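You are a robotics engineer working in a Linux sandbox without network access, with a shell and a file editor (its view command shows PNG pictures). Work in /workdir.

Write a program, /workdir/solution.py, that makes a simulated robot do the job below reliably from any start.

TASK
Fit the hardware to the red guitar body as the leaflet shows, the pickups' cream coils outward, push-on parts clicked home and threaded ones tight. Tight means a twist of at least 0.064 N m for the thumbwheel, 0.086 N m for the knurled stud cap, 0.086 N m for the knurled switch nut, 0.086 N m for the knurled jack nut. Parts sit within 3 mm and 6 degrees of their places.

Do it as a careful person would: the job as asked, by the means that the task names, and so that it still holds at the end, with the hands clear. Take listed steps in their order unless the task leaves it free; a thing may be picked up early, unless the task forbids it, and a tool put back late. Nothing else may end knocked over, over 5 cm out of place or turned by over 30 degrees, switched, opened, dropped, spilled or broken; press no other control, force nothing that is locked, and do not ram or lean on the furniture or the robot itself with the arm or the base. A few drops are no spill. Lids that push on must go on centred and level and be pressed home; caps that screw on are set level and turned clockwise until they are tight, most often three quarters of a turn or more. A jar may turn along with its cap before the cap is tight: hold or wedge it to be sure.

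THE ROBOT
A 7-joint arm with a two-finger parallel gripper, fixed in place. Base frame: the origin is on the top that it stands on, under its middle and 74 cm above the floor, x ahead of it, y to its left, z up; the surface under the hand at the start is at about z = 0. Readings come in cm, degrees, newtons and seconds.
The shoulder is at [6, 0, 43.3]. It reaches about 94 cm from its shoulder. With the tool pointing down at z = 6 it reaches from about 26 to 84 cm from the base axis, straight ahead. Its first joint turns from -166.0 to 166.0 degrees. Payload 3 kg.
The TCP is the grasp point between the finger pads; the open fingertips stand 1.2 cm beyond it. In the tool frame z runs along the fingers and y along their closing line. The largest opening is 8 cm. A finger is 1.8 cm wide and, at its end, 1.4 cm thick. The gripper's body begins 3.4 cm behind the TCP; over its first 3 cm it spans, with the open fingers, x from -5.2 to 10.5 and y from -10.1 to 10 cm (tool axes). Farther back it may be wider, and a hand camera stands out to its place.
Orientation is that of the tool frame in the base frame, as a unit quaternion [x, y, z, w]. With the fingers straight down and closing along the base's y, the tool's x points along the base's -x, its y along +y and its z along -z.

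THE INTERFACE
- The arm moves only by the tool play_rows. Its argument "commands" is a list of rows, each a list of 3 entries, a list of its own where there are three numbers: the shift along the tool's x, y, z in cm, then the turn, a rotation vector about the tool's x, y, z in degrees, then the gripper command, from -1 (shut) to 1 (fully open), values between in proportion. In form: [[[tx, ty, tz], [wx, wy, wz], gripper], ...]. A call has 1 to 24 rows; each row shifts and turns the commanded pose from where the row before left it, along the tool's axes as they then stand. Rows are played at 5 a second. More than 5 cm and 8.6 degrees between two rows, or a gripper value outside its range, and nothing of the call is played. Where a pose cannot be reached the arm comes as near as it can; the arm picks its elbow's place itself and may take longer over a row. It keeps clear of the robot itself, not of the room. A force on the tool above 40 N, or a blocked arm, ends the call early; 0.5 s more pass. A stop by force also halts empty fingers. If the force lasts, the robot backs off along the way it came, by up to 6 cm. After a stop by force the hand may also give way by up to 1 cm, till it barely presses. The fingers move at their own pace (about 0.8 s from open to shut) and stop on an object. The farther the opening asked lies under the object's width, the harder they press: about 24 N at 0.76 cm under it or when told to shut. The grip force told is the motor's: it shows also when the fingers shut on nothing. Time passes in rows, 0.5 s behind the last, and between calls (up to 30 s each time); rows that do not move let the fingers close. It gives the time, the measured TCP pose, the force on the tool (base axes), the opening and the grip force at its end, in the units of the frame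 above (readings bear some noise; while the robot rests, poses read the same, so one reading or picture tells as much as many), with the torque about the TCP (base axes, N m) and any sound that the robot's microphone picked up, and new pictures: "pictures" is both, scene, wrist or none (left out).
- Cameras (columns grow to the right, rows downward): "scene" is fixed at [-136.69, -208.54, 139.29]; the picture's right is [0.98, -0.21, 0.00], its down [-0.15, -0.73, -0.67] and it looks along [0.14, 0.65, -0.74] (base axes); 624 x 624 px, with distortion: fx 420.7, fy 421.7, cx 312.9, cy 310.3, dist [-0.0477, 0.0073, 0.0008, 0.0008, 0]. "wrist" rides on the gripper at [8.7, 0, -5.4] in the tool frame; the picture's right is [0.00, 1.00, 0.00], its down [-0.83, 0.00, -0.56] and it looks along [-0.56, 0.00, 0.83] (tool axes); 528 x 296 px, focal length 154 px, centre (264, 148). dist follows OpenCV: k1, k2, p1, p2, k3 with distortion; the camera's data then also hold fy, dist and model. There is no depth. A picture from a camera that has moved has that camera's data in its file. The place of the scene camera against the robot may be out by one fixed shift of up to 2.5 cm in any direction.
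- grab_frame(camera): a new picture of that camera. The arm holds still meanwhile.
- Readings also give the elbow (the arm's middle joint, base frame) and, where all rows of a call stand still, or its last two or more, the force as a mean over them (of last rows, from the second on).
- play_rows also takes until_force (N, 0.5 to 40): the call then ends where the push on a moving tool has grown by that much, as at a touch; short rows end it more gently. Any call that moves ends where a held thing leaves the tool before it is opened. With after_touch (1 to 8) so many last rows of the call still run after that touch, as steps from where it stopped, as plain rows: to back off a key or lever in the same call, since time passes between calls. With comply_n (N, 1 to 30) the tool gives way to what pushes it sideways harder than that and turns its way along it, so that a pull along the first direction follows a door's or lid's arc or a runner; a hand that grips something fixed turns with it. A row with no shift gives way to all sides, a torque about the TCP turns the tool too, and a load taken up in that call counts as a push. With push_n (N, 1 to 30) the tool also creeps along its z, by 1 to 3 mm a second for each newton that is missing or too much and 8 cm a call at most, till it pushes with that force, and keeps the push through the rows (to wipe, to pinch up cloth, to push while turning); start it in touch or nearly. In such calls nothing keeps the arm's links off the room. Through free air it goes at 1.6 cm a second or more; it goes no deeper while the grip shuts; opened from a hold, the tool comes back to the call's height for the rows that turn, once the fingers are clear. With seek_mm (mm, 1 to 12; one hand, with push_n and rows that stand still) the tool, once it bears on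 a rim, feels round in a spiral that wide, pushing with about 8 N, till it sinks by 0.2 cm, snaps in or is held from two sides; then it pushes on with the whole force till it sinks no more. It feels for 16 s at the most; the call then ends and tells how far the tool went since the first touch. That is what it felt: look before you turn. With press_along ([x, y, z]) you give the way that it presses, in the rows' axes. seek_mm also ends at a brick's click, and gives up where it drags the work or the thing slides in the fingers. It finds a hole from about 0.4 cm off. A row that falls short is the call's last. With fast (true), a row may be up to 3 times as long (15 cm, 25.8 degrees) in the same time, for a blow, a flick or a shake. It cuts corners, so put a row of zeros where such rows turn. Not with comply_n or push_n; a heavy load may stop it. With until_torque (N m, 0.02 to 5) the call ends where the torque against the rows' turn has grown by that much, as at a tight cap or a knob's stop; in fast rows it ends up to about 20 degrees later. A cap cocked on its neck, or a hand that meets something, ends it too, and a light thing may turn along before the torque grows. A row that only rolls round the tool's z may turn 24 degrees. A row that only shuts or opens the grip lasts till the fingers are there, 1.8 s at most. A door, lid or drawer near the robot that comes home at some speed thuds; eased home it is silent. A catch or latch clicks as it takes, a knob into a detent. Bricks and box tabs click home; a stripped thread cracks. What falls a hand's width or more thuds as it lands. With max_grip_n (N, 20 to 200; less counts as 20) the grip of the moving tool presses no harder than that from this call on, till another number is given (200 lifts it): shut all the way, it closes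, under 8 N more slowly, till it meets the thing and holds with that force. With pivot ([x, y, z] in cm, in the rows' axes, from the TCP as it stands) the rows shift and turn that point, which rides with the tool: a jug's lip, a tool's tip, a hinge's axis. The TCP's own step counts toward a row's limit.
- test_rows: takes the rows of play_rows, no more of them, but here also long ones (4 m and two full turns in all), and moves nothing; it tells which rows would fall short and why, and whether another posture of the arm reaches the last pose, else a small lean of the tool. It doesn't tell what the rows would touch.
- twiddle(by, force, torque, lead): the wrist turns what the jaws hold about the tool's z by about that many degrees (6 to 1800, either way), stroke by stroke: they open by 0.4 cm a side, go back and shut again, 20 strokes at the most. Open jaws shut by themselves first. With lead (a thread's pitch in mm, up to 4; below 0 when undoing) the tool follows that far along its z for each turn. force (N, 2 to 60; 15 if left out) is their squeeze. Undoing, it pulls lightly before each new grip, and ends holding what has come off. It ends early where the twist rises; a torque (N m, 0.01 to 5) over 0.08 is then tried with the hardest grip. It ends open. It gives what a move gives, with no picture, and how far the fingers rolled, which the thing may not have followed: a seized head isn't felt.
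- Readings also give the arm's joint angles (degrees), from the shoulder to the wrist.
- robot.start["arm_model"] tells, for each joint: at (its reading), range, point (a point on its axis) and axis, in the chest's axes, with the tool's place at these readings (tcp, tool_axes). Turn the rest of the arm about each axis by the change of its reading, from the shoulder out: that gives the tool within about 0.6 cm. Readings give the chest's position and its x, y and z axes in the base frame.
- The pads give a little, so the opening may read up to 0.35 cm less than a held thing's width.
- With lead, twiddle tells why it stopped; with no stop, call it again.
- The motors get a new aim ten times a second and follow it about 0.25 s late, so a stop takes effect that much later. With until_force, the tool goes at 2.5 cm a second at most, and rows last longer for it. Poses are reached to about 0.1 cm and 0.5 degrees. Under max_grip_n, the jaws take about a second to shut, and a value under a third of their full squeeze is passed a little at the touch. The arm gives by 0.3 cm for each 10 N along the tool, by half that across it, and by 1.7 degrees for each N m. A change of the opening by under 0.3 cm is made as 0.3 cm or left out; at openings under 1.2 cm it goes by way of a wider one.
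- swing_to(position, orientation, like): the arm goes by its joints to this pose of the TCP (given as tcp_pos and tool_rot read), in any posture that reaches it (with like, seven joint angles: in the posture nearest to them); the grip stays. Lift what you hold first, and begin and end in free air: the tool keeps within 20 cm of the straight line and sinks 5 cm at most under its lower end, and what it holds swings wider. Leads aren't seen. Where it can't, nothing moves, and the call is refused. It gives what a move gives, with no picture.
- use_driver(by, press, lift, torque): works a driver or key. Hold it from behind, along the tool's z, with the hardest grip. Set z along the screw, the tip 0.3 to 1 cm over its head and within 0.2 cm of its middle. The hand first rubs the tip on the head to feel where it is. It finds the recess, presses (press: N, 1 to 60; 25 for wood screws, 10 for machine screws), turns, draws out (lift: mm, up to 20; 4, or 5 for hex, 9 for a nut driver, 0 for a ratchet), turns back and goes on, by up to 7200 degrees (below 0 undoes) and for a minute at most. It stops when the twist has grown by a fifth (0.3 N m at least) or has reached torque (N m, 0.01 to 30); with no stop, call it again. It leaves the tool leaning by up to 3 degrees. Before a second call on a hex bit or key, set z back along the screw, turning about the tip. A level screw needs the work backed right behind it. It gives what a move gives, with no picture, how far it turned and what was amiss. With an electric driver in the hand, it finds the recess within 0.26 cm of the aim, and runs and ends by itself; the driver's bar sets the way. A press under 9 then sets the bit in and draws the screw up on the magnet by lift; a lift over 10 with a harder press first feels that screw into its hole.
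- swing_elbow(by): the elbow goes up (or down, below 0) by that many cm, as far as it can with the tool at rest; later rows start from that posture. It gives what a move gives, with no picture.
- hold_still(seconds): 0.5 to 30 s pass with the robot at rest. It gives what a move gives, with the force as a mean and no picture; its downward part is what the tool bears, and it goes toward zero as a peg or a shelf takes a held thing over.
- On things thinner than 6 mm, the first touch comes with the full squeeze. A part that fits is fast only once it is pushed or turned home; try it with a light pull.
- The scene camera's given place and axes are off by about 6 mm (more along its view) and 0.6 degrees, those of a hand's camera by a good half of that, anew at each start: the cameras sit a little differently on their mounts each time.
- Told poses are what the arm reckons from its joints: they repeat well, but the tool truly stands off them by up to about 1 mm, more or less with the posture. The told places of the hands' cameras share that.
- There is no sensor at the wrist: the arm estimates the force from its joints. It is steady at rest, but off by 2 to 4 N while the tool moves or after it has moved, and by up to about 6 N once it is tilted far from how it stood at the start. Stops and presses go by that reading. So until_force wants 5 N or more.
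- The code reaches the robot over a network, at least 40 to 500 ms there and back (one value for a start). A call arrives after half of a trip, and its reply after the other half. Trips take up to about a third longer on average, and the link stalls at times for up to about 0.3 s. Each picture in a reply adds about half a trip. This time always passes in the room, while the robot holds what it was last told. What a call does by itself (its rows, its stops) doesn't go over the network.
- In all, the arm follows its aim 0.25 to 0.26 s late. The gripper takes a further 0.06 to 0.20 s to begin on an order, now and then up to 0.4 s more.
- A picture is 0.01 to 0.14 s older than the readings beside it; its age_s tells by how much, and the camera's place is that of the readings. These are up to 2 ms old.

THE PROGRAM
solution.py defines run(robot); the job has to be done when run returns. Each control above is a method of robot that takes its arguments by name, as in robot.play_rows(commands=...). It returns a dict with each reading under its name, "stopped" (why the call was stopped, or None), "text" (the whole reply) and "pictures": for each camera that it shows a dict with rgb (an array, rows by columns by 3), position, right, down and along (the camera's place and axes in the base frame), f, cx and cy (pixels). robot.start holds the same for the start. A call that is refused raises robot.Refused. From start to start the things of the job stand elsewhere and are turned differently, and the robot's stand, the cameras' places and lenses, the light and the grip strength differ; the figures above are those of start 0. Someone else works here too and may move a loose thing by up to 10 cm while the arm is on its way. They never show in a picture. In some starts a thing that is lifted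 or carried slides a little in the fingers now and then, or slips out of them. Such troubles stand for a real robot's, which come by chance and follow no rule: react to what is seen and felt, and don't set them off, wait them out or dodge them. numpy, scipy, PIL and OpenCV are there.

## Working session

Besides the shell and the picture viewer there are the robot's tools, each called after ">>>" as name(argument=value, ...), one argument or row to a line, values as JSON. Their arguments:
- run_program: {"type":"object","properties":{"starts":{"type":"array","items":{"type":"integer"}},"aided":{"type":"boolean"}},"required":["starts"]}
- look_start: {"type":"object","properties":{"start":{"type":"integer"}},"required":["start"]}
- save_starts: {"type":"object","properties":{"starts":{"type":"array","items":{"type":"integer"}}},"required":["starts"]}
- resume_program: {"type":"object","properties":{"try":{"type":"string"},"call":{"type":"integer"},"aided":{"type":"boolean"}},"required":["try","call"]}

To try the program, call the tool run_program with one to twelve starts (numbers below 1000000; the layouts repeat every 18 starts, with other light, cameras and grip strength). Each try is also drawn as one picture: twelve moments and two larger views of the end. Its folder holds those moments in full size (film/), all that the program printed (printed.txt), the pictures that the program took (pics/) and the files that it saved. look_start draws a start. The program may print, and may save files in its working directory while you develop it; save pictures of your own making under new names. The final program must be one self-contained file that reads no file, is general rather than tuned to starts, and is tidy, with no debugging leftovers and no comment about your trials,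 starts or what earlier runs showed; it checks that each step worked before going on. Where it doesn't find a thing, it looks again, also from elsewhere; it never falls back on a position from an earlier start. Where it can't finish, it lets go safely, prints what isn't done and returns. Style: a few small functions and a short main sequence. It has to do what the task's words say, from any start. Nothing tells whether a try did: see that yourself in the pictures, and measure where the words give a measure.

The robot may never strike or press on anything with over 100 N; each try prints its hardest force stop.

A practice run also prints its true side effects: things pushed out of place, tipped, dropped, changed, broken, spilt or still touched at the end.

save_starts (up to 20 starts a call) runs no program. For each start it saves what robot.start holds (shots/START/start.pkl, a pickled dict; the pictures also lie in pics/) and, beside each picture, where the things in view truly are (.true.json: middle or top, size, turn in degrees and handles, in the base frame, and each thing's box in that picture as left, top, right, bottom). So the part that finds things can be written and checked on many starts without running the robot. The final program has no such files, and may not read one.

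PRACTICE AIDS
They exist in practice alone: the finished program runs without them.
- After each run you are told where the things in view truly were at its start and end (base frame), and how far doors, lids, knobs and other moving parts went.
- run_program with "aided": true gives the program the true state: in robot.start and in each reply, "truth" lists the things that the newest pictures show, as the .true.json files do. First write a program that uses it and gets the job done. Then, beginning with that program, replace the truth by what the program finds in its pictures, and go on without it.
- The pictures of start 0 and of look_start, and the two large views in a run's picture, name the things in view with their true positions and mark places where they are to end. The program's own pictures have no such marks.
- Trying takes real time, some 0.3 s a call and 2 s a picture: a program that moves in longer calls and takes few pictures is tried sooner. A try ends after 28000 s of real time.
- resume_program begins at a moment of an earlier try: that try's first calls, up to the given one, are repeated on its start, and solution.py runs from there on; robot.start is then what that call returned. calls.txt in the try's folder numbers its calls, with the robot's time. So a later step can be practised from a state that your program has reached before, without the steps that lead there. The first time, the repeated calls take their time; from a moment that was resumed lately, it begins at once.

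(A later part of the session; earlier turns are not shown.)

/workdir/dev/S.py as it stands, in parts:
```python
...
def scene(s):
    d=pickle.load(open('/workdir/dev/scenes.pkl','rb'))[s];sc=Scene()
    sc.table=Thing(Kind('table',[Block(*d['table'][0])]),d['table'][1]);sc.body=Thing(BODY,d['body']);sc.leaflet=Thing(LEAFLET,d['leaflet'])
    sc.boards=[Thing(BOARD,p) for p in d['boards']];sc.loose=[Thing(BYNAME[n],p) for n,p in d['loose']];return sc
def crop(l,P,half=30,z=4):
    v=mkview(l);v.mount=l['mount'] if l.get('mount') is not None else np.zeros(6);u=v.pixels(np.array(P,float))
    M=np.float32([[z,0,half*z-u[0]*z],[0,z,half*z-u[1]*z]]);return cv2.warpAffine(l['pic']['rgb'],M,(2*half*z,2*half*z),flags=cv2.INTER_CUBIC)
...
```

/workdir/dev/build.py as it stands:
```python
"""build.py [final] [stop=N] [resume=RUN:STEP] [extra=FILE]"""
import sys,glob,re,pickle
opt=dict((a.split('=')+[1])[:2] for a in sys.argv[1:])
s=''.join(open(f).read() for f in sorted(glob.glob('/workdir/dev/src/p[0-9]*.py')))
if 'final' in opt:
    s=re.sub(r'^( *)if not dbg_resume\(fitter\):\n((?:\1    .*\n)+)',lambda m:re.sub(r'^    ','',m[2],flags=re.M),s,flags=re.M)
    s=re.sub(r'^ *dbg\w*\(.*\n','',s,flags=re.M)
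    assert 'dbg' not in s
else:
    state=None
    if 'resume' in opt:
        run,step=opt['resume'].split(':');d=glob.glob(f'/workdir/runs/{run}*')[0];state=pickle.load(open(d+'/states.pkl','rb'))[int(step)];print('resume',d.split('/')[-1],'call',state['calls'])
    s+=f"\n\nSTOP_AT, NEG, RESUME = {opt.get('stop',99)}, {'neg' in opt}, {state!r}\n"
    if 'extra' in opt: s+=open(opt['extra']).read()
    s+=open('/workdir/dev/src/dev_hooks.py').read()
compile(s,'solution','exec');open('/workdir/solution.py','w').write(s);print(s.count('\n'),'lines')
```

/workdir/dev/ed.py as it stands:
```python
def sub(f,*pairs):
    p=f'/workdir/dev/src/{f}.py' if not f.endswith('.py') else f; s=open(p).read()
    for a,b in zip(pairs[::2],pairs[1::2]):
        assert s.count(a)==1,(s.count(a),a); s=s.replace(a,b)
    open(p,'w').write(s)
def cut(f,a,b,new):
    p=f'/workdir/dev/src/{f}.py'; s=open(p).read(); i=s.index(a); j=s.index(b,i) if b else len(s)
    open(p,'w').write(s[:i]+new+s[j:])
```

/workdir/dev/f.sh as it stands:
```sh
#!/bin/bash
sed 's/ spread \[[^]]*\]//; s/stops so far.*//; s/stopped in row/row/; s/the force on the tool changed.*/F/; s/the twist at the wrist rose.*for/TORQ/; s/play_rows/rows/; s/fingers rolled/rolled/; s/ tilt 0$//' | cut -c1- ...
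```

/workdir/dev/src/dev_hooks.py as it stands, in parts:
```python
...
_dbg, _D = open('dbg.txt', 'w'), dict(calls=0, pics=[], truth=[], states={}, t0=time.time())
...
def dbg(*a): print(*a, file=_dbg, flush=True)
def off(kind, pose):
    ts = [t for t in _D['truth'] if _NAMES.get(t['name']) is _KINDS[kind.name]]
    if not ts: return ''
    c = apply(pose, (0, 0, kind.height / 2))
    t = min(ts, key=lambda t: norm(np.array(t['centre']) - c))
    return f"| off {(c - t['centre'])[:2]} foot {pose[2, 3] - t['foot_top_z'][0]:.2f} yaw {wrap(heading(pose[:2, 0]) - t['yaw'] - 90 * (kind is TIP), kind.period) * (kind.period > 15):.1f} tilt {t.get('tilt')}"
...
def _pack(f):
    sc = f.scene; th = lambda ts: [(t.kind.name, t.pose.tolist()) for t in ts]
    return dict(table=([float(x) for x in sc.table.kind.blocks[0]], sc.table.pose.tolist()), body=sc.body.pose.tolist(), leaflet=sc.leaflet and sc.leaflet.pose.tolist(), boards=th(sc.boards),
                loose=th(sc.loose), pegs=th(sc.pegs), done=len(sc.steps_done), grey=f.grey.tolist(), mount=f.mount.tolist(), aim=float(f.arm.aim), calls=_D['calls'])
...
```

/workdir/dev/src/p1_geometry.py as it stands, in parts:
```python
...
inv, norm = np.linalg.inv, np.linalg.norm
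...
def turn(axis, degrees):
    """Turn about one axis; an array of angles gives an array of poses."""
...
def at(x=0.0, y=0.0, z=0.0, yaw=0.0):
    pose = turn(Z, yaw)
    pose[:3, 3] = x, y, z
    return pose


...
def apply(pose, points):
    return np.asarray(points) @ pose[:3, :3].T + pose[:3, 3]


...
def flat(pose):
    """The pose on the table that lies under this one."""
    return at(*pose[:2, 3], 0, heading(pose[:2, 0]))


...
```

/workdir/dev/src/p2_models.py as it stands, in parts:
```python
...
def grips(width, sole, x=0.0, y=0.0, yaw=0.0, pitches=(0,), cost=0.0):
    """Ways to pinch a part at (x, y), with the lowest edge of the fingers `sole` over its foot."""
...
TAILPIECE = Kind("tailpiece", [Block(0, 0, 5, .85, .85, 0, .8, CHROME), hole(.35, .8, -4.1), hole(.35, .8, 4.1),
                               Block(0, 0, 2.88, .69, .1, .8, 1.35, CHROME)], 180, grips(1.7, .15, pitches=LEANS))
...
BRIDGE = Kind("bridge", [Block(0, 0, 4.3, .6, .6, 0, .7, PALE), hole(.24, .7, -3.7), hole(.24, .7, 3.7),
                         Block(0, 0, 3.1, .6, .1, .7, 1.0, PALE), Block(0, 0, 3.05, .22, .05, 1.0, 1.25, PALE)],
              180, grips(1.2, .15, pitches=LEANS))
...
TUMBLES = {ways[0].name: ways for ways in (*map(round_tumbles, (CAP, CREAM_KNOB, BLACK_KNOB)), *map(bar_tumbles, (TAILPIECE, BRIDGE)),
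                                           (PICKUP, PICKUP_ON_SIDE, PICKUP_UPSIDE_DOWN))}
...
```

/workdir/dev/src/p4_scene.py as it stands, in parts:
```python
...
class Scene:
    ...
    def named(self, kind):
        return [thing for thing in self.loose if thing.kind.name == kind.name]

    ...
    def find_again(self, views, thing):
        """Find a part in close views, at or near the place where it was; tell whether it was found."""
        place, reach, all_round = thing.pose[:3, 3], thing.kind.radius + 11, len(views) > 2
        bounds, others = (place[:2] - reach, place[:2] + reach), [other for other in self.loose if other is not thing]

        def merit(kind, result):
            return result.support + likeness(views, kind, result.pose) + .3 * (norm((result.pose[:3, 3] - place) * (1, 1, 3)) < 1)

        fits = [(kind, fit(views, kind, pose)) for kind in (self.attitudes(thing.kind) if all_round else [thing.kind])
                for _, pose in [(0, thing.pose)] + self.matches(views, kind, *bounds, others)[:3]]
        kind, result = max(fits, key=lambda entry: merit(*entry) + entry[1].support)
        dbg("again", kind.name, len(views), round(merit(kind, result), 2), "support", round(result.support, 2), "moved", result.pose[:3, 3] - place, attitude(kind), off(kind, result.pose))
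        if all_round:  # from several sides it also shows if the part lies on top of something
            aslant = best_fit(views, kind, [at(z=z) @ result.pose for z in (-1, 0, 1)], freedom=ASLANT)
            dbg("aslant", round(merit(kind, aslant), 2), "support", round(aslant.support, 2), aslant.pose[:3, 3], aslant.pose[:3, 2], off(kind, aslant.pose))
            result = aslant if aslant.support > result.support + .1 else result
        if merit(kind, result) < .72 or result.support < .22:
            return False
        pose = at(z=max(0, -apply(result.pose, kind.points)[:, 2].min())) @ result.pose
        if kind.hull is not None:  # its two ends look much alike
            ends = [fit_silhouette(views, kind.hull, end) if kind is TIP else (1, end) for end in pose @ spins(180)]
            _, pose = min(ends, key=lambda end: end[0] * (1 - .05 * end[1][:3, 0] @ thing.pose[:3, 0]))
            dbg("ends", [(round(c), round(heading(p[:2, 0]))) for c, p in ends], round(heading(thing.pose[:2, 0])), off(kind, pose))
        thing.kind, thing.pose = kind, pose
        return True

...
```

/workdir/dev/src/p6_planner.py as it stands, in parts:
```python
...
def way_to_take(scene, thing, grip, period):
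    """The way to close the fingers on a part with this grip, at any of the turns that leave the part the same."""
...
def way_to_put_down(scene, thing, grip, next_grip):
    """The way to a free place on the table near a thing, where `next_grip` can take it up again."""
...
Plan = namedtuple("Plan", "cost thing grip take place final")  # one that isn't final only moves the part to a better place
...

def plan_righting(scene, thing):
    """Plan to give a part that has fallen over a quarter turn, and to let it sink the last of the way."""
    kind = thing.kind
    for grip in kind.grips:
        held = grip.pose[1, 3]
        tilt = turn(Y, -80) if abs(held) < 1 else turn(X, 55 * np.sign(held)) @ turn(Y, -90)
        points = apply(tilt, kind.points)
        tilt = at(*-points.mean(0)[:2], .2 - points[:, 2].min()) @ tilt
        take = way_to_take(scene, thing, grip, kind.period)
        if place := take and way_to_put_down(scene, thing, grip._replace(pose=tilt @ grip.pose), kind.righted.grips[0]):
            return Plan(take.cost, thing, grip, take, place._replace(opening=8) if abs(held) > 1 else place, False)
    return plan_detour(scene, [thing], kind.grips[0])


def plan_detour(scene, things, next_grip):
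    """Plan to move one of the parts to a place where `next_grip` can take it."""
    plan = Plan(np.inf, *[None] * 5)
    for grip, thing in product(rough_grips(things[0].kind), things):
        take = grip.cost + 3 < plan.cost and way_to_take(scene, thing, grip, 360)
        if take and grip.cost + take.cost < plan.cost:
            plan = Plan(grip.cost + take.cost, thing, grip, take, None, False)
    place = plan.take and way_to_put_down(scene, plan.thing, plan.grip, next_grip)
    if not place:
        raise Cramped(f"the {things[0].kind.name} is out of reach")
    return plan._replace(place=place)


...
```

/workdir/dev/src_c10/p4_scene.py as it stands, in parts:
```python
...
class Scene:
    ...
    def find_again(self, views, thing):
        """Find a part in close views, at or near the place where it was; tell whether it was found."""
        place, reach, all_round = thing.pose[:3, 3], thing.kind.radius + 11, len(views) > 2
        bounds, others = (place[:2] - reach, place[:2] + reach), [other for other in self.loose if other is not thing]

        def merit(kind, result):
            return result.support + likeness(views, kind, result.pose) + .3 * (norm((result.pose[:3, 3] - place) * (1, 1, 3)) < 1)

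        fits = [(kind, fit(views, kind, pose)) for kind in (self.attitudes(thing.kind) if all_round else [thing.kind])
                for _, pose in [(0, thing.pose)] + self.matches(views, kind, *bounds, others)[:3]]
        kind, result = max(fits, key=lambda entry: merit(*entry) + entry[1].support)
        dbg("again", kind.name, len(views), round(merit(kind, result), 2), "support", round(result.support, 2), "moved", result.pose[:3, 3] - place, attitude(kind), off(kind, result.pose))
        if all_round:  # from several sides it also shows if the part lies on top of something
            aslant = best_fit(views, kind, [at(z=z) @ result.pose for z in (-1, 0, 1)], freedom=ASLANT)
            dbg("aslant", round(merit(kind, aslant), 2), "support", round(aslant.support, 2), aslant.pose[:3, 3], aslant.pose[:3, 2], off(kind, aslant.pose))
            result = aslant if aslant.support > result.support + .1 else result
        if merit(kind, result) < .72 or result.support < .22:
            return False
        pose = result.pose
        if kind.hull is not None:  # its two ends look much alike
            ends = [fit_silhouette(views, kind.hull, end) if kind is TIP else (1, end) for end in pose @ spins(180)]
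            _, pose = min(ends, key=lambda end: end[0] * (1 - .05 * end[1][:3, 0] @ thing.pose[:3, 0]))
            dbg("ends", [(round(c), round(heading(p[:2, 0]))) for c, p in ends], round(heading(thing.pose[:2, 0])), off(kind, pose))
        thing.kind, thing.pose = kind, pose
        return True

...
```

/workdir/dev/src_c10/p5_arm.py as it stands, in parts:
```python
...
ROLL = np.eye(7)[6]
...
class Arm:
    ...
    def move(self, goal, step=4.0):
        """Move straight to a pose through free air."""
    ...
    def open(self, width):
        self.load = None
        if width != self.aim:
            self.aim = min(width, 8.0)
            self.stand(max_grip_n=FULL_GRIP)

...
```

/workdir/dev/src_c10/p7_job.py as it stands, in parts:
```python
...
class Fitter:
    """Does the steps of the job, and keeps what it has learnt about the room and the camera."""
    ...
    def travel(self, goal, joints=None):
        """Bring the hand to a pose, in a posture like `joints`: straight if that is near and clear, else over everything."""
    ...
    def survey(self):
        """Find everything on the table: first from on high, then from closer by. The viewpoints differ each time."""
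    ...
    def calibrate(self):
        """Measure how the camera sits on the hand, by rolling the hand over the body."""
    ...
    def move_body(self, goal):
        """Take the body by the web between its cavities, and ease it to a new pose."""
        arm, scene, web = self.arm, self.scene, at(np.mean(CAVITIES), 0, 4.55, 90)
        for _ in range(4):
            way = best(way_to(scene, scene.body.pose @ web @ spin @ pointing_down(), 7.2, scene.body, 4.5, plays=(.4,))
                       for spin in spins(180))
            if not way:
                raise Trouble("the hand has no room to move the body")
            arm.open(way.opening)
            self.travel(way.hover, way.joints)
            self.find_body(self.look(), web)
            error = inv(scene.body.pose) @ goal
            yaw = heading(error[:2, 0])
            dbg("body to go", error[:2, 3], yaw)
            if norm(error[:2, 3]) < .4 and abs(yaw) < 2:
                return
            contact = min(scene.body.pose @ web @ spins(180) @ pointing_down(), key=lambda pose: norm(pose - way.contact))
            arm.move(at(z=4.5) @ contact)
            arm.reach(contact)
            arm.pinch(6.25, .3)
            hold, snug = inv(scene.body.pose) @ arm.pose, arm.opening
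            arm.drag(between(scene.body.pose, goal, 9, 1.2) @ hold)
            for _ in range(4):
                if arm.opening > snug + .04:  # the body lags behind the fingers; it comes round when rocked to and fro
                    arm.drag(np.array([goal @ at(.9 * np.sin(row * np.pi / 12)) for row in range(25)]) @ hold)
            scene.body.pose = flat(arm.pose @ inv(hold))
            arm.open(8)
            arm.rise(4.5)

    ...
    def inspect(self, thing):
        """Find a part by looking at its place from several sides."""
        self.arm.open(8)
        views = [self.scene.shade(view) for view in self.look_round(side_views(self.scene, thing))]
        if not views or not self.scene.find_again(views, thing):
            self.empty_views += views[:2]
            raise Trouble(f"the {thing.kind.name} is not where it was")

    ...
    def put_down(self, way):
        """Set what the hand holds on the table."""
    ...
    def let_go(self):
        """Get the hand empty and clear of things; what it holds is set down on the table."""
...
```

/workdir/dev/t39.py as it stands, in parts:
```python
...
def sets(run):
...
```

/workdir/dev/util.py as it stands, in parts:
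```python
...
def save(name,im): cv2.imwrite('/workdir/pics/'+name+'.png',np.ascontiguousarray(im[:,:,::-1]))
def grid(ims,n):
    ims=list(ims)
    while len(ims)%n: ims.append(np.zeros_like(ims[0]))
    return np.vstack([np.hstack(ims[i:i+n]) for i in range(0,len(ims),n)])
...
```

```bash
cd /workdir/dev; for r in ../runs/045*; do echo $r; grep -v "^  \. " $r/dbg.txt | grep -v "^found \(control\|pickup ring\|switch\|jack\|thumb\|stud\|cream\|black\)\|^$\|^aslant\|^held\|^survey\|^calib" | ./f.sh 170 | sed 's/moved \[[^]]*\]//; s/ foot 0.00//; s/support //'; done
```

```text
../runs/045_start57
found pickup  [ -1.7  -28.52   0.  ] 0.60  
found pickup  [ 23.5  -36.12   0.  ] 0.54  
found tailpiece  [ 3.12 30.11  0.  ] 0.57  
found bridge  [25.62 26.81  0.  ] 0.56  
==== tumbling tailpiece
again tailpiece 5 1.29 0.42   | off [-0.    0.09] yaw 0.3
again tailpiece 5 1.27 0.64  INVERTED | off [0.03 0.02] yaw -89.6 tilt 180
again tailpiece 5 1.06 0.53  SIDE | off [-0.09  0.08] yaw -89.6 tilt 90
==== tumbling bridge
again bridge 5 1.35 0.41   | off [0.06 0.09] yaw -0.3
again bridge 5 1.01 0.56  SIDE | off [ 0.07 -0.  ] yaw 89.6 tilt 90
again bridge 5 1.05 0.38  INVERTED | off [-0.31  0.06] foot 0.30 yaw -89.8 tilt 152
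==== tumbling pickup
again pickup 5 1.53 0.65   | off [ 0.   -0.09] yaw 0.0
again pickup 5 1.33 0.42  SIDE | off [-0.03 -0.07] yaw -16.3 tilt 90
again pickup 5 1.21 0.27  INVERTED | off [ 0.09 -0.21] yaw 0.4 tilt 180
found pickup  [ -1.7  -28.52   0.  ] 0.53  
found pickup INVERTED [ 13.22 -33.79   0.  ] 0.62  
found tailpiece SIDE [ 0.58 44.76  0.  ] 0.61  
found bridge INVERTED [12.23 47.41  0.  ] 0.60  
==== righting tailpiece
again tailpiece 5 1.41 0.53  SIDE | off [-0.1   0.07] yaw -89.7 tilt 90
again tailpiece 5 1.24 0.64  SIDE | off [0.01 0.15] yaw -90.2 tilt 90
again tailpiece 5 1.35 0.48  SIDE | off [0.04 0.16] yaw -90.2 tilt 90
again tailpiece 5 1.17 0.58  SIDE | off [ 0.05 -0.04] yaw -90.3 tilt 90
again tailpiece 5 1.08 0.53   | off [0.04 0.09] yaw 0.2
again tailpiece 1 1.35 0.47   | off [0.02 0.04] yaw 0.3
plan tailpiece 5.5 True [ 2.52 43.34  1.35] [-0.  0. -1.] 2.8
again tailpiece 1 1.32 0.42   | off [0.02 0.08] yaw 0.2
==== righting bridge
again bridge 5 1.33 0.35  INVERTED | off [-0.27  0.06] foot 0.30 yaw -89.8 tilt 152
TROUBLE the bridge is out of reach
found pickup  [ -1.7  -28.52   0.  ] 0.53  
found pickup INVERTED [ 13.22 -33.79   0.  ] 0.61  
found tailpiece  [ 2.72 43.31  0.  ] 0.62  
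found bridge INVERTED [12.23 47.41  0.  ] 0.67  
again bridge 5 1.34 0.37  INVERTED | off [-0.28  0.06] foot 0.30 yaw -89.9 tilt 152
TROUBLE the bridge is out of reach
found pickup INVERTED [ 13.22 -33.99   0.  ] 0.68  
found pickup  [ -1.7  -28.52   0.  ] 0.54  
found tailpiece  [ 2.52 43.31  0.  ] 0.63  
found bridge INVERTED [12.23 47.41  0.  ] 0.64  
==== righting pickup
again pickup 5 1.26 0.31  INVERTED | off [-0.02 -0.11] yaw 0.1 tilt 180
again pickup 5 1.4 0.52   | off [-0.04 -0.06] yaw 0.2
again pickup 5 1.38 0.52   | off [ 0.01 -0.05] yaw 0.1
again pickup 5 1.23 0.37  SIDE | off [0.04 0.01] yaw -0.0 tilt 90
again pickup 5 1.42 0.56   | off [-0.02 -0.05] yaw 0.2
again pickup 5 1.38 0.5   | off [ 0.   -0.04] yaw 0.0
again pickup 1 1.51 0.58   | off [ 0.09 -0.02] yaw -0.1
plan pickup 6.1 True [ 13.39 -33.72   2.6 ] [-0. -0. -1.] 8.0
again pickup 1 1.31 0.54   | off [ 0.09 -0.04] yaw -0.2
real 1372 cpu 288
../runs/045_start61
found pickup  [ -1. -24.   0.] 0.54  
found pickup  [  7.2 -46.8   0. ] 0.50  
found tailpiece  [49.8 26.2  0. ] 0.62  
found bridge  [63.4 27.4  0. ] 0.51  
==== tumbling tailpiece
again tailpiece 5 1.42 0.54   | off [-0.03  0.05] yaw -0.2
again tailpiece 5 1.04 0.46  SIDE | off [-0.01  0.01] yaw -90.3 tilt 90
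again tailpiece 5 1.76 0.78  INVERTED | off [-0.01  0.09] yaw 89.4 tilt 180
==== tumbling bridge
again bridge 5 1.46 0.49   | off [-0.06  0.09] yaw -0.2
again bridge 5 0.99 0.57  SIDE | off [-0.05  0.  ] yaw 89.7 tilt 90
again bridge 5 0.94 0.32  INVERTED | off [0.09 0.25] foot 0.30 yaw -89.8 tilt 152
==== tumbling pickup
again pickup 5 1.49 0.63   | off [-0.03  0.04] yaw 0.1
again pickup 5 1.27 0.35  SIDE | off [-0.07 -0.04] yaw -179.5 tilt 90
again pickup 5 1.42 0.48  INVERTED | off [-0.13  0.06] yaw -0.2 tilt 180
found pickup INVERTED [  4.2 -51.6   0. ] 0.74  
found pickup  [ -1. -24.   0.] 0.57  
found tailpiece INVERTED [50. 23.  0.] 0.65  
found bridge INVERTED [65.4 32.4  0. ] 0.47  
==== righting tailpiece
again tailpiece 5 1.72 0.74  INVERTED | off [-0.01  0.08] yaw 89.4 tilt 180
again tailpiece 5 1.08 0.5   | off [0.02 0.04] yaw -0.1
again tailpiece 1 1.38 0.49   | off [-0. -0.] yaw -0.0
plan tailpiece 4.9 True [47.7  22.3   1.35] [-0.  0. -1.] 2.8
again tailpiece 1 1.45 0.53   | off [ 0.04 -0.01] yaw 0.1
==== righting bridge
again bridge 5 1.2 0.31  INVERTED | off [0.06 0.26] foot 0.30 yaw 90.0 tilt 152
TROUBLE the bridge is out of reach
found pickup INVERTED [  4.  -51.6   0. ] 0.60  
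found pickup  [ -1. -24.   0.] 0.56  
found tailpiece  [47.6 22.4  0. ] 0.57  
found bridge  [65.4 32.4  0. ] 0.54  
again bridge 5 1.23 0.36  INVERTED | off [0.08 0.22] foot 0.30 yaw -90.0 tilt 152
TROUBLE the bridge is out of reach
found pickup INVERTED [  4.  -51.6   0. ] 0.70  
found pickup  [ -1. -24.   0.] 0.56  
found tailpiece  [47.6 22.4  0. ] 0.61  
found bridge  [65.4 32.4  0. ] 0.42  
==== righting pickup
again pickup 5 1.35 0.43  INVERTED | off [-0.12  0.07] yaw 0.0 tilt 180
again pickup 5 1.49 0.61   | off [-0.03 -0.01] yaw 0.4
again pickup 5 1.53 0.65   | off [-0.02 -0.01] yaw 0.5
again pickup 5 1.31 0.41  SIDE | off [0.06 0.03] yaw -179.8 tilt 90
again pickup 5 1.51 0.63   | off [-0.02  0.01] yaw 0.5
again pickup 5 1.45 0.59   | off [0.   0.01] yaw 0.4
again pickup 1 1.56 0.65   | off [0.04 0.02] yaw 0.5
plan pickup 4.9 True [  3.84 -51.88   2.6 ] [ 0. -0. -1.] 4.9
again pickup 1 1.49 0.57   | off [0.01 0.01] yaw 0.2
real 1130 cpu 314
../runs/045_start68
found pickup  [-10.8 -16.4   0. ] 0.46  
found pickup  [  6.2 -18.2   0. ] 0.43  
found tailpiece  [59.6 27.   0. ] 0.62  
found bridge  [40.2 28.   0. ] 0.46  
==== tumbling tailpiece
again tailpiece 5 1.32 0.46   | off [-0.02 -0.03] yaw -0.0
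again tailpiece 5 0.95 0.39  SIDE | off [-0.07 -0.07] yaw -90.2 tilt 90
again tailpiece 5 0.93 0.37  SIDE | off [0.   0.02] yaw -89.7 tilt 90
==== tumbling bridge
again bridge 5 1.43 0.48   | off [0.01 0.02] yaw -0.4
again bridge 5 0.97 0.52  SIDE | off [ 0.04 -0.04] yaw 89.9 tilt 90
again bridge 5 1.21 0.38  INVERTED | off [0.21 0.04] foot 0.30 yaw -89.6 tilt 152
==== tumbling pickup
again pickup 5 1.39 0.56   | off [ 0.06 -0.04] yaw -0.5
TROUBLE something is in the way of the fingers
found pickup  [  6.2 -18.2   0. ] 0.44  
found pickup  [-10.8 -16.4   0. ] 0.44  
found tailpiece SIDE [62.  36.2  0. ] 0.57  
found bridge INVERTED [34.2 29.4  0. ] 0.55  
==== righting tailpiece
again tailpiece 5 1.27 0.41  SIDE | off [-0.05  0.05] yaw -90.1 tilt 90
again tailpiece 5 0.98 0.43   | off [-0.03  0.02] yaw 0.4
again tailpiece 1 1.45 0.53   | off [-0.04  0.01] yaw 0.6
plan tailpiece 4.6 True [62.46 33.61  1.35] [-0.  0. -1.] 2.8
again tailpiece 1 1.39 0.44   | off [-0.01 -0.  ] yaw 0.6
==== righting bridge
again bridge 5 1.18 0.36  INVERTED | off [0.21 0.03] foot 0.30 yaw -89.3 tilt 152
TROUBLE the bridge is out of reach
found pickup  [  6.2 -18.2   0. ] 0.44  
found pickup  [-10.8 -16.4   0. ] 0.45  
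found tailpiece  [62.4 33.6  0. ] 0.60  
found bridge INVERTED [34.2 29.4  0. ] 0.58  
again bridge 5 1.13 0.32  INVERTED | off [ 0.21 -0.01] foot 0.30 yaw -89.7 tilt 152
TROUBLE the bridge is out of reach
found pickup  [  6.2 -18.4   0. ] 0.44  
found pickup  [-10.8 -16.4   0. ] 0.47  
found tailpiece  [62.4 33.6  0. ] 0.63  
found bridge  [34.4 29.4  0. ] 0.62  
==== righting pickup
again pickup 5 1.42 0.54   | off [0.04 0.05] yaw 0.1
again pickup 5 1.34 0.52   | off [ 0.08 -0.02] yaw -0.4
again pickup 1 1.59 0.75   | off [0.12 0.11] yaw 0.1
plan pickup 8.4 False [  4.95 -19.96   1.62] [ 0.25  0.34 -0.91] 4.9
again pickup 1 1.38 0.66   | off [0.17 0.19] yaw -0.1
real 911 cpu 294
```

```bash
cd /workdir/dev; cat > e.py <<'E'
from ed import *
cut('p6_planner','def plan_righting(','def plan_detour','''def plan_righting(scene, thing):
    """Plan to give a part that has fallen over a quarter turn. A bar is stood aslant on its far end, and slides out."""
    kind = thing.kind
    for grip in kind.grips:
        end = np.sign(round(grip.pose[1, 3]))
        tilt = turn(X, 55 * end) @ turn(Y, -90 if end else -80)
        points = apply(tilt, kind.points)
        tilt = at(*-points.mean(0)[:2], .2 - points[:, 2].min()) @ tilt
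        take = way_to_take(scene, thing, grip, kind.period)
        if place := take and way_to_put_down(scene, thing, grip._replace(pose=tilt @ grip.pose), kind.righted.grips[0]):
            if end:
                place = place._replace(hover=place.contact @ inv(grip.pose) @ at(y=7.5 * end) @ grip.pose, opening=grip.width + .5)
            return Plan(take.cost, thing, grip, take, place, False)
    return plan_detour(scene, [thing], kind.grips[0])


''')
sub('p7_job','''        arm.open(way.opening)
        arm.move(way.hover, 1)

    def fetch''','''        arm.open(way.opening)
        arm.move(way.hover)

    def fetch''')
sub('p4_scene','''        pose = at(z=max(0, -apply(result.pose, kind.points)[:, 2].min())) @ result.pose
''','''        pose = result.pose
        if kind.righted:  # the fingers will set it level
            middle = pose @ at(z=kind.height / 2)
            pose = at(z=middle[2, 3] - kind.height / 2) @ flat(middle)
        pose = at(z=max(0, -pose[2, 3])) @ pose
''')
E
python e.py; cat > x_roll.py <<'E'
def run(robot):
    f = Fitter(robot); _D['fitter'] = f
    f.survey(); f.calibrate(); _D['states'][0] = _pack(f)
    for kind in (TAILPIECE, BRIDGE):
        dbg('==== tumbling', kind.name)
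        thing = f.scene.named(kind)[0]; up, side, down = TUMBLES[kind.name]; onward = True
        for n in range(9):
            try:
                f.scene.handled = set(TUMBLES); f.inspect(thing)
                if n == 8: break
                if thing.kind is up: thing.kind, thing.pose, onward, to = down, thing.pose @ at(yaw=90), True, 'side'
                elif thing.kind is down: onward, to = False, 'side'
                elif onward: thing.pose, to = thing.pose @ at(yaw=180), 'inverted'
                else: to = 'upright'
                plan = plan_righting(f.scene, thing)
                dbg('ROLL to', to if any(plan.grip is g for g in thing.kind.grips) else 'detour')
                f.arm.open(plan.take.opening); f.travel(plan.take.hover, plan.take.joints)
                f.take(plan); dbg('width', f.arm.opening); f.put_down(plan.place); thing = f.scene.loose[-1]
            except Trouble as t: dbg('TROUBLE', t); f.let_go()
E
python build.py extra=x_roll.py
```

```text
1756 lines
```

>>> run_program(
  starts=[61,68],
  aided=true,
)

```text
start 61: the program ran to its end; ended at 1259 s after 759 calls; force stops 0; side effects: none; picture: runs/046_start61/film.png
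truly, at the start (base frame, cm): guitar body middle [37.7, -7.5, 3.2], turned -135.0 degrees; pickup middle [7.2, -46.9, 1.2], turned -155.0 degrees; pickup middle [-1.0, -24.0, 1.2], turned -127.0 degrees; tailpiece middle [49.9, 26.0, 0.7], turned 128.0 degrees; saddle bridge middle [63.5, 27.3, 0.7], turned -22.0 degrees; control plate middle [76.1, 1.4, 1.8], turned -157.0 degrees; switch disc middle [77.0, 8.3, 1.8], turned -157.0 degrees; jack plate middle [69.7, 5.2, 1.8], turned -157.0 degrees; pickup ring middle [24.5, -45.2, 2.1], turned -40.0 degrees; pickup ring middle [29.0, -49.0, 2.1], turned -40.0 degrees; knurled stud cap middle [66.0, 19.7, 0.6], turned 123.0 degrees; knurled stud cap middle [40.3, 28.2, 0.6], turned 109.0 degrees; volume knob middle [4.3, -16.5, 0.7], turned -172.0 degrees; tone knob middle [-9.8, -22.4, 0.7], turned -145.0 degrees; volume knob middle [6.3, -30.9, 0.7], turned -84.0 degrees; tone knob middle [1.7, -40.7, 0.7], turned -176.0 degrees
truly, at the end (base frame, cm): guitar body middle [37.7, -7.5, 3.2], turned -135.0 degrees; pickup middle [7.2, -46.9, 1.2], turned -155.0 degrees; pickup middle [-1.0, -24.0, 1.2], turned -127.0 degrees; tailpiece middle [49.9, 23.9, 0.7], turned 37.0 degrees; saddle bridge middle [64.3, 31.8, 0.7], turned -30.0 degrees; control plate middle [76.1, 1.4, 1.8], turned -157.0 degrees; switch disc middle [77.0, 8.3, 1.8], turned -157.0 degrees; jack plate middle [69.7, 5.2, 1.8], turned -157.0 degrees; pickup ring middle [24.5, -45.2, 2.1], turned -40.0 degrees; pickup ring middle [29.0, -49.0, 2.1], turned -40.0 degrees; thumbwheel middle [76.2, 14.0, 1.9], turned -157.0 degrees; knurled stud cap middle [66.0, 19.7, 0.6], turned 123.0 degrees; thumbwheel middle [71.6, 12.0, 1.9], turned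 -157.0 degrees; volume knob middle [4.3, -16.5, 0.7], turned -172.0 degrees; tone knob middle [-9.8, -22.4, 0.7], turned -145.0 degrees; volume knob middle [6.3, -30.9, 0.7], turned -84.0 degrees

start 68: the program ran to its end; ended at 1202 s after 759 calls; force stops 0; side effects: none; picture: runs/046_start68/film.png
truly, at the start (base frame, cm): guitar body middle [39.1, -5.6, 3.2], turned -133.0 degrees; pickup middle [6.1, -18.3, 1.2], turned 144.0 degrees; pickup middle [-10.9, -16.3, 1.2], turned -44.0 degrees; tailpiece middle [59.6, 27.0, 0.7], turned 169.0 degrees; saddle bridge middle [40.3, 27.9, 0.7], turned -15.0 degrees; control plate middle [70.0, 8.5, 1.8], turned -135.0 degrees; switch disc middle [68.2, 15.2, 1.8], turned -135.0 degrees; jack plate middle [62.6, 9.5, 1.8], turned -135.0 degrees; pickup ring middle [21.1, -32.7, 2.1], turned -47.0 degrees; pickup ring middle [25.1, -37.0, 2.1], turned -47.0 degrees; thumbwheel middle [65.4, 20.1, 1.9], turned -135.0 degrees; knurled stud cap middle [49.5, 28.7, 0.6], turned -33.0 degrees; thumbwheel middle [61.9, 16.6, 1.9], turned -135.0 degrees; knurled stud cap middle [43.7, 37.3, 0.6], turned 21.0 degrees; knurled jack nut middle [58.3, 13.1, 2.0], turned -135.0 degrees; parts board middle [66.1, 12.4, 1.1], turned -135.0 degrees
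truly, at the end (base frame, cm): guitar body middle [39.1, -5.6, 3.2], turned -133.0 degrees; pickup middle [6.1, -18.3, 1.2], turned 144.0 degrees; pickup middle [-10.9, -16.3, 1.2], turned -44.0 degrees; tailpiece middle [60.5, 34.8, 0.9], turned 3.0 degrees; saddle bridge middle [35.6, 30.4, 0.6], turned -84.0 degrees; control plate middle [70.0, 8.5, 1.8], turned -135.0 degrees; pickup ring middle [21.1, -32.7, 2.1], turned -47.0 degrees; pickup ring middle [25.1, -37.0, 2.1], turned -47.0 degrees; thumbwheel middle [65.4, 20.1, 1.9], turned -135.0 degrees; knurled stud cap middle [49.5, 28.7, 0.6], turned -33.0 degrees; thumbwheel middle [61.9, 16.6, 1.9], turned -135.0 degrees; knurled stud cap middle [43.7, 37.3, 0.6], turned 21.0 degrees; knurled jack nut middle [58.3, 13.1, 2.0], turned -135.0 degrees; parts board middle [66.1, 12.4, 1.1], turned -135.0 degrees
```

```bash
cd /workdir/dev; cat > r.sh <<'E'
for r in ../runs/$1*; do echo; echo $r; grep -v "^  \. " $r/dbg.txt | grep -v "^found\|^$\|^aslant\|^held\|^survey\|^calib" | sed 's/moved \[[^]]*\]//; s/ foot 0.00//; s/support //; s/| off.*tilt/tilt/; s/again [a-z]* 5//' | tr '\n' ';' | sed 's/;ROLL/\nROLL/g; s/;====/\n====/g'; done
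E
sh r.sh 046
```

```text
../runs/046_start61
==== tumbling tailpiece; 1.4 0.52   tilt 0
ROLL to side;width 1.62; 1.03 0.43  SIDE tilt 90
ROLL to inverted;width 1.35; 1.35 0.7  INVERTED tilt 180
ROLL to side;width 1.65; 1.04 0.48  SIDE tilt 90
ROLL to upright;width 1.34; 1.04 0.48   tilt 0
ROLL to side;width 1.6; 1.09 0.5  SIDE tilt 90
ROLL to inverted;width 1.35; 1.72 0.74  INVERTED tilt 180
ROLL to side;width 1.65; 1.03 0.46  SIDE tilt 90
ROLL to upright;width 1.34; 1.11 0.54   tilt 0
==== tumbling bridge; 1.44 0.48   tilt 0
ROLL to side;width 1.13; 1.39 0.64  SIDE tilt 90
ROLL to inverted;width 1.23; 1.04 0.36  INVERTED tilt 152
ROLL to side;width 1.36; 1.0 0.59  SIDE tilt 90
ROLL to upright;width 1.23; 1.44 0.5   tilt 0
ROLL to side;width 1.13; 1.32 0.57  SIDE tilt 90
ROLL to inverted;width 1.23; 1.28 0.36  INVERTED tilt 152
ROLL to side;width 1.4; 1.02 0.56  SIDE tilt 90
ROLL to upright;width 1.23; 1.5 0.53   tilt 0;real 1128 cpu 103;
../runs/046_start68
==== tumbling tailpiece; 1.26 0.39   tilt 0
ROLL to detour;width 1.66; 1.32 0.46   tilt 0
ROLL to side;width 1.59; 0.97 0.42  SIDE tilt 90
ROLL to inverted;width 1.36; 1.38 0.74  INVERTED tilt 180
ROLL to side;width 1.65; 1.29 0.4  SIDE tilt 90
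ROLL to upright;width 1.36; 1.0 0.43   tilt 0
ROLL to side;width 1.59; 1.02 0.48  SIDE tilt 90
ROLL to inverted;width 1.35; 1.08 0.49   tilt 0
ROLL to side;width 1.59; 1.26 0.41  SIDE tilt 90
==== tumbling bridge; 1.5 0.54   tilt 0
ROLL to side;width 1.14; 1.3 0.54  SIDE tilt 90
ROLL to inverted;width 1.22; 0.9 0.35  INVERTED tilt 152
ROLL to detour;width 1.4; 1.14 0.34  INVERTED tilt 152
ROLL to side;width 1.38; 0.9 0.34  INVERTED tilt 152
ROLL to side;width 1.4; 1.07 0.34  INVERTED tilt 152
ROLL to side;width 1.4; 1.01 0.59  SIDE tilt 90
ROLL to upright;width 1.23; 0.92 0.5  SIDE tilt 90
ROLL to upright;width 1.23; 1.04 0.54  SIDE tilt 90;real 1103 cpu 102;
```

```bash
cd /workdir/dev; for s in 61 68; do echo $s; grep -A6 "^ROLL\|^width" ../runs/046_start$s/dbg.txt | grep "until_force': 6\|^ROLL" | sed 's/ q \[/ q[/' | ./f.sh 150; done; cat > t44.py <<'E'
from t39 import *
ims=[]
run='046_start68'
for t,c in sets(run)[-6:]:
    ims+=[cv2.resize(crop(l,t['centre'],50,3),(200,200),interpolation=cv2.INTER_AREA) for l in c[:5]]; print(t)
save('a',grid(ims,5))
E
python t44.py
```

```text
61
ROLL to side
  . 109 t191.1 rows 24 {'until_force': 6} [50.24 24.53  6.72] F [-0.1, 0.2, -0.8] w 1.62 g 42.5 q[  31   59   -1   83   -2   88 -136]  
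ROLL to inverted
  . 149 t258.0 rows 24 {'until_force': 6} [50.94 23.09  6.66] F [2.9, 1.1, -0.7] w 1.34 g 42.2 q[  12   52    3   98   29   73 -111]  
ROLL to side
  . 189 t323.9 rows 24 {'until_force': 6} [50.22 24.63  6.78] F [1.3, 0.7, -0.7] w 1.65 g 41.2 q[  31   59   -1   83   -1   88 -136]  
ROLL to upright
  . 229 t388.9 rows 24 {'until_force': 6} [51.07 23.06  6.93] F [3.1, 0.0, 0.8] w 1.34 g 41.6 q[  12   52    4   98   29   73 -111] row 24: F
ROLL to side
  . 266 t451.5 rows 24 {'until_force': 6} [50.29 24.73  6.8 ] F [0.4, 1.7, -2.6] w 1.6 g 41.7 q[  31   59   -1   83   -1   88 -136]  
ROLL to inverted
  . 304 t514.2 rows 24 {'until_force': 6} [50.91 22.97  6.65] F [3.4, 0.0, 1.1] w 1.35 g 41.8 q[  12   52    4   99   29   72 -111]  
ROLL to side
  . 345 t579.7 rows 24 {'until_force': 6} [50.18 24.62  6.66] F [0.0, 0.8, 0.2] w 1.65 g 41.3 q[  32   59   -2   83    0   88 -136]  
ROLL to upright
  . 386 t645.1 rows 24 {'until_force': 6} [50.99 23.01  6.88] F [3.4, 1.8, 4.2] w 1.34 g 42.0 q[  12   52    4   98   29   73 -111]  
ROLL to side
  . 448 t744.5 rows 24 {'until_force': 6} [62.25 33.16  6.24] F [1.0, -0.4, 0.1] w 1.12 g 42.3 q[  43   60   -2   85  -58   61 -172]  
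ROLL to inverted
  . 489 t814.1 rows 24 {'until_force': 6} [64.97 30.2   6.31] F [2.9, -0.2, 1.9] w 1.23 g 42.6 q[ 11  57   8  93  71  45 -91]  
ROLL to side
  . 529 t880.4 rows 24 {'until_force': 6} [62.24 33.25  6.25] F [0.5, -0.6, -0.4] w 1.36 g 42.0 q[  43   60   -2   85  -58   61 -172]  
ROLL to upright
  . 572 t951.7 rows 24 {'until_force': 6} [63.06 33.84  6.38] F [0.9, 0.6, 1.2] w 1.23 g 41.6 q[ 39  56   0  94 -81  49  93]  
ROLL to side
  . 611 t1018.0 rows 24 {'until_force': 6} [62.29 33.2   6.24] F [-0.1, 0.2, 0.3] w 1.13 g 42.3 q[  43   60   -2   85  -58   61 -172]  
ROLL to inverted
  . 654 t1088.9 rows 23 {'until_force': 6} [65.01 30.24  6.36] F [3.5, -0.5, 2.0] w 1.23 g 41.9 q[ 11  57   8  93  71  45 -91]  
ROLL to side
  . 695 t1154.5 rows 24 {'until_force': 6} [62.28 33.22  6.23] F [1.0, -0.7, 1.1] w 1.4 g 42.0 q[  43   60   -2   85  -58   61 -172]  
ROLL to upright
  . 735 t1223.5 rows 24 {'until_force': 6} [65.12 30.19  6.37] F [4.8, 0.1, 3.3] w 1.23 g 42.6 q[ 10  57   9  93  71  45 -92]  
68
ROLL to detour
  . 102 t168.3 rows 20 {'until_force': 6} [60.99 34.91  1.39] F [-0.9, -0.4, 3.0] w 1.66 g 40.0 q[30 59  2 93 -4 27 65]  
ROLL to side
  . 141 t229.0 rows 24 {'until_force': 6} [59.39 36.15  6.75] F [-1.7, -1.9, -2.3] w 1.59 g 40.1 q[  44   59    1   85  -59   65 -170]  
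ROLL to inverted
  . 181 t296.4 rows 24 {'until_force': 6} [61.92 33.37  6.66] F [2.4, -1.9, -2.5] w 1.36 g 40.2 q[  7  55  17  98  70  37 -92]  
ROLL to side
  . 220 t359.6 rows 23 {'until_force': 6} [59.37 36.16  6.72] F [-2.0, -1.0, -2.9] w 1.65 g 40.8 q[  44   60    1   85  -59   65 -170]  
ROLL to upright
  . 259 t424.7 rows 24 {'until_force': 6} [61.98 33.46  6.75] F [2.2, -1.0, -2.6] w 1.36 g 39.9 q[  6  56  18  98  70  37 -93]  
ROLL to side
  . 298 t486.9 rows 24 {'until_force': 6} [59.38 36.17  6.76] F [-1.4, -1.2, -1.6] w 1.59 g 40.4 q[  43   59    2   85  -59   65 -170]  
ROLL to inverted
  . 340 t555.5 rows 24 {'until_force': 6} [61.97 33.34  6.66] F [1.3, -0.7, -1.8] w 1.35 g 39.6 q[  7  55  17  98  70  37 -92]  
ROLL to side
  . 379 t619.1 rows 24 {'until_force': 6} [59.41 36.18  6.73] F [-2.5, -1.4, -2.6] w 1.59 g 40.0 q[  43   60    2   85  -59   65 -170]  
ROLL to side
  . 442 t716.6 rows 24 {'until_force': 6} [34.22 31.08  6.23] F [-4.1, 1.1, -0.2] w 1.14 g 40.3 q[  48   48    3  107  -12   74 -135]  
ROLL to inverted
  . 483 t782.4 rows 24 {'until_force': 6} [35.8  28.02  6.29] F [-3.0, 2.9, -0.4] w 1.22 g 39.9 q[ -12   58   40  119  -11   60 -186]  
ROLL to detour
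  . 523 t844.4 rows 20 {'until_force': 6} [33.95 29.02  1.37] F [-0.2, 0.0, -1.7] w 1.4 g 40.0 q[  33   43    0  135  -69    0 -106]  
ROLL to side
  . 565 t908.0 rows 24 {'until_force': 6} [34.12 31.02  6.2 ] F [-5.5, 1.3, 1.6] w 1.38 g 39.9 q[  50   48    1  108  -11   74 -137]  
ROLL to side
  . 610 t975.0 rows 24 {'until_force': 6} [34.2  31.12  6.31] F [-5.0, 0.4, -0.4] w 1.4 g 40.4 q[  48   48    3  107  -13   74 -135]  
ROLL to side
  . 653 t1040.8 rows 24 {'until_force': 6} [34.13 31.04  6.28] F [-4.0, 0.7, 0.2] w 1.4 g 40.4 q[  48   48    3  108  -12   74 -135]  
ROLL to upright
  . 690 t1102.0 rows 24 {'until_force': 6} [35.02 30.87  6.43] F [-5.1, 2.3, 0.9] w 1.22 g 40.2 q[  40   49    3  106    4   75 -126] row 24: F
ROLL to upright
  . 733 t1167.0 rows 24 {'until_force': 6} [34.95 30.75  6.37] F [-3.1, 2.0, 1.3] w 1.23 g 40.3 q[  40   49    3  106    5   74 -126]  
{'name': 'saddle bridge', 'centre': [34.0, 29.1, 0.6], 'size': [8.6, 1.2, 1.3], 'yaw': 30.0, 'tilt': 152, 'foot_top_z': [-0.3, 1.5]}
{'name': 'saddle bridge', 'centre': [32.9, 29.4, 0.6], 'size': [8.6, 1.2, 1.3], 'yaw': 126.0, 'tilt': 152, 'foot_top_z': [-0.3, 1.5]}
{'name': 'saddle bridge', 'centre': [29.3, 26.2, 0.6], 'size': [8.6, 1.2, 1.3], 'yaw': 138.0, 'tilt': 152, 'foot_top_z': [-0.3, 1.5]}
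{'name': 'saddle bridge', 'centre': [31.8, 28.9, 0.6], 'size': [8.6, 1.2, 1.3], 'yaw': 125.0, 'tilt': 90, 'foot_top_z': [0.0, 1.2]}
{'name': 'saddle bridge', 'centre': [37.8, 31.1, 0.6], 'size': [8.6, 1.2, 1.3], 'yaw': -95.0, 'tilt': 90, 'foot_top_z': [0.0, 1.2]}
{'name': 'saddle bridge', 'centre': [35.6, 30.4, 0.6], 'size': [8.6, 1.2, 1.3], 'yaw': -84.0, 'tilt': 90, 'foot_top_z': [0.0, 1.2]}
```

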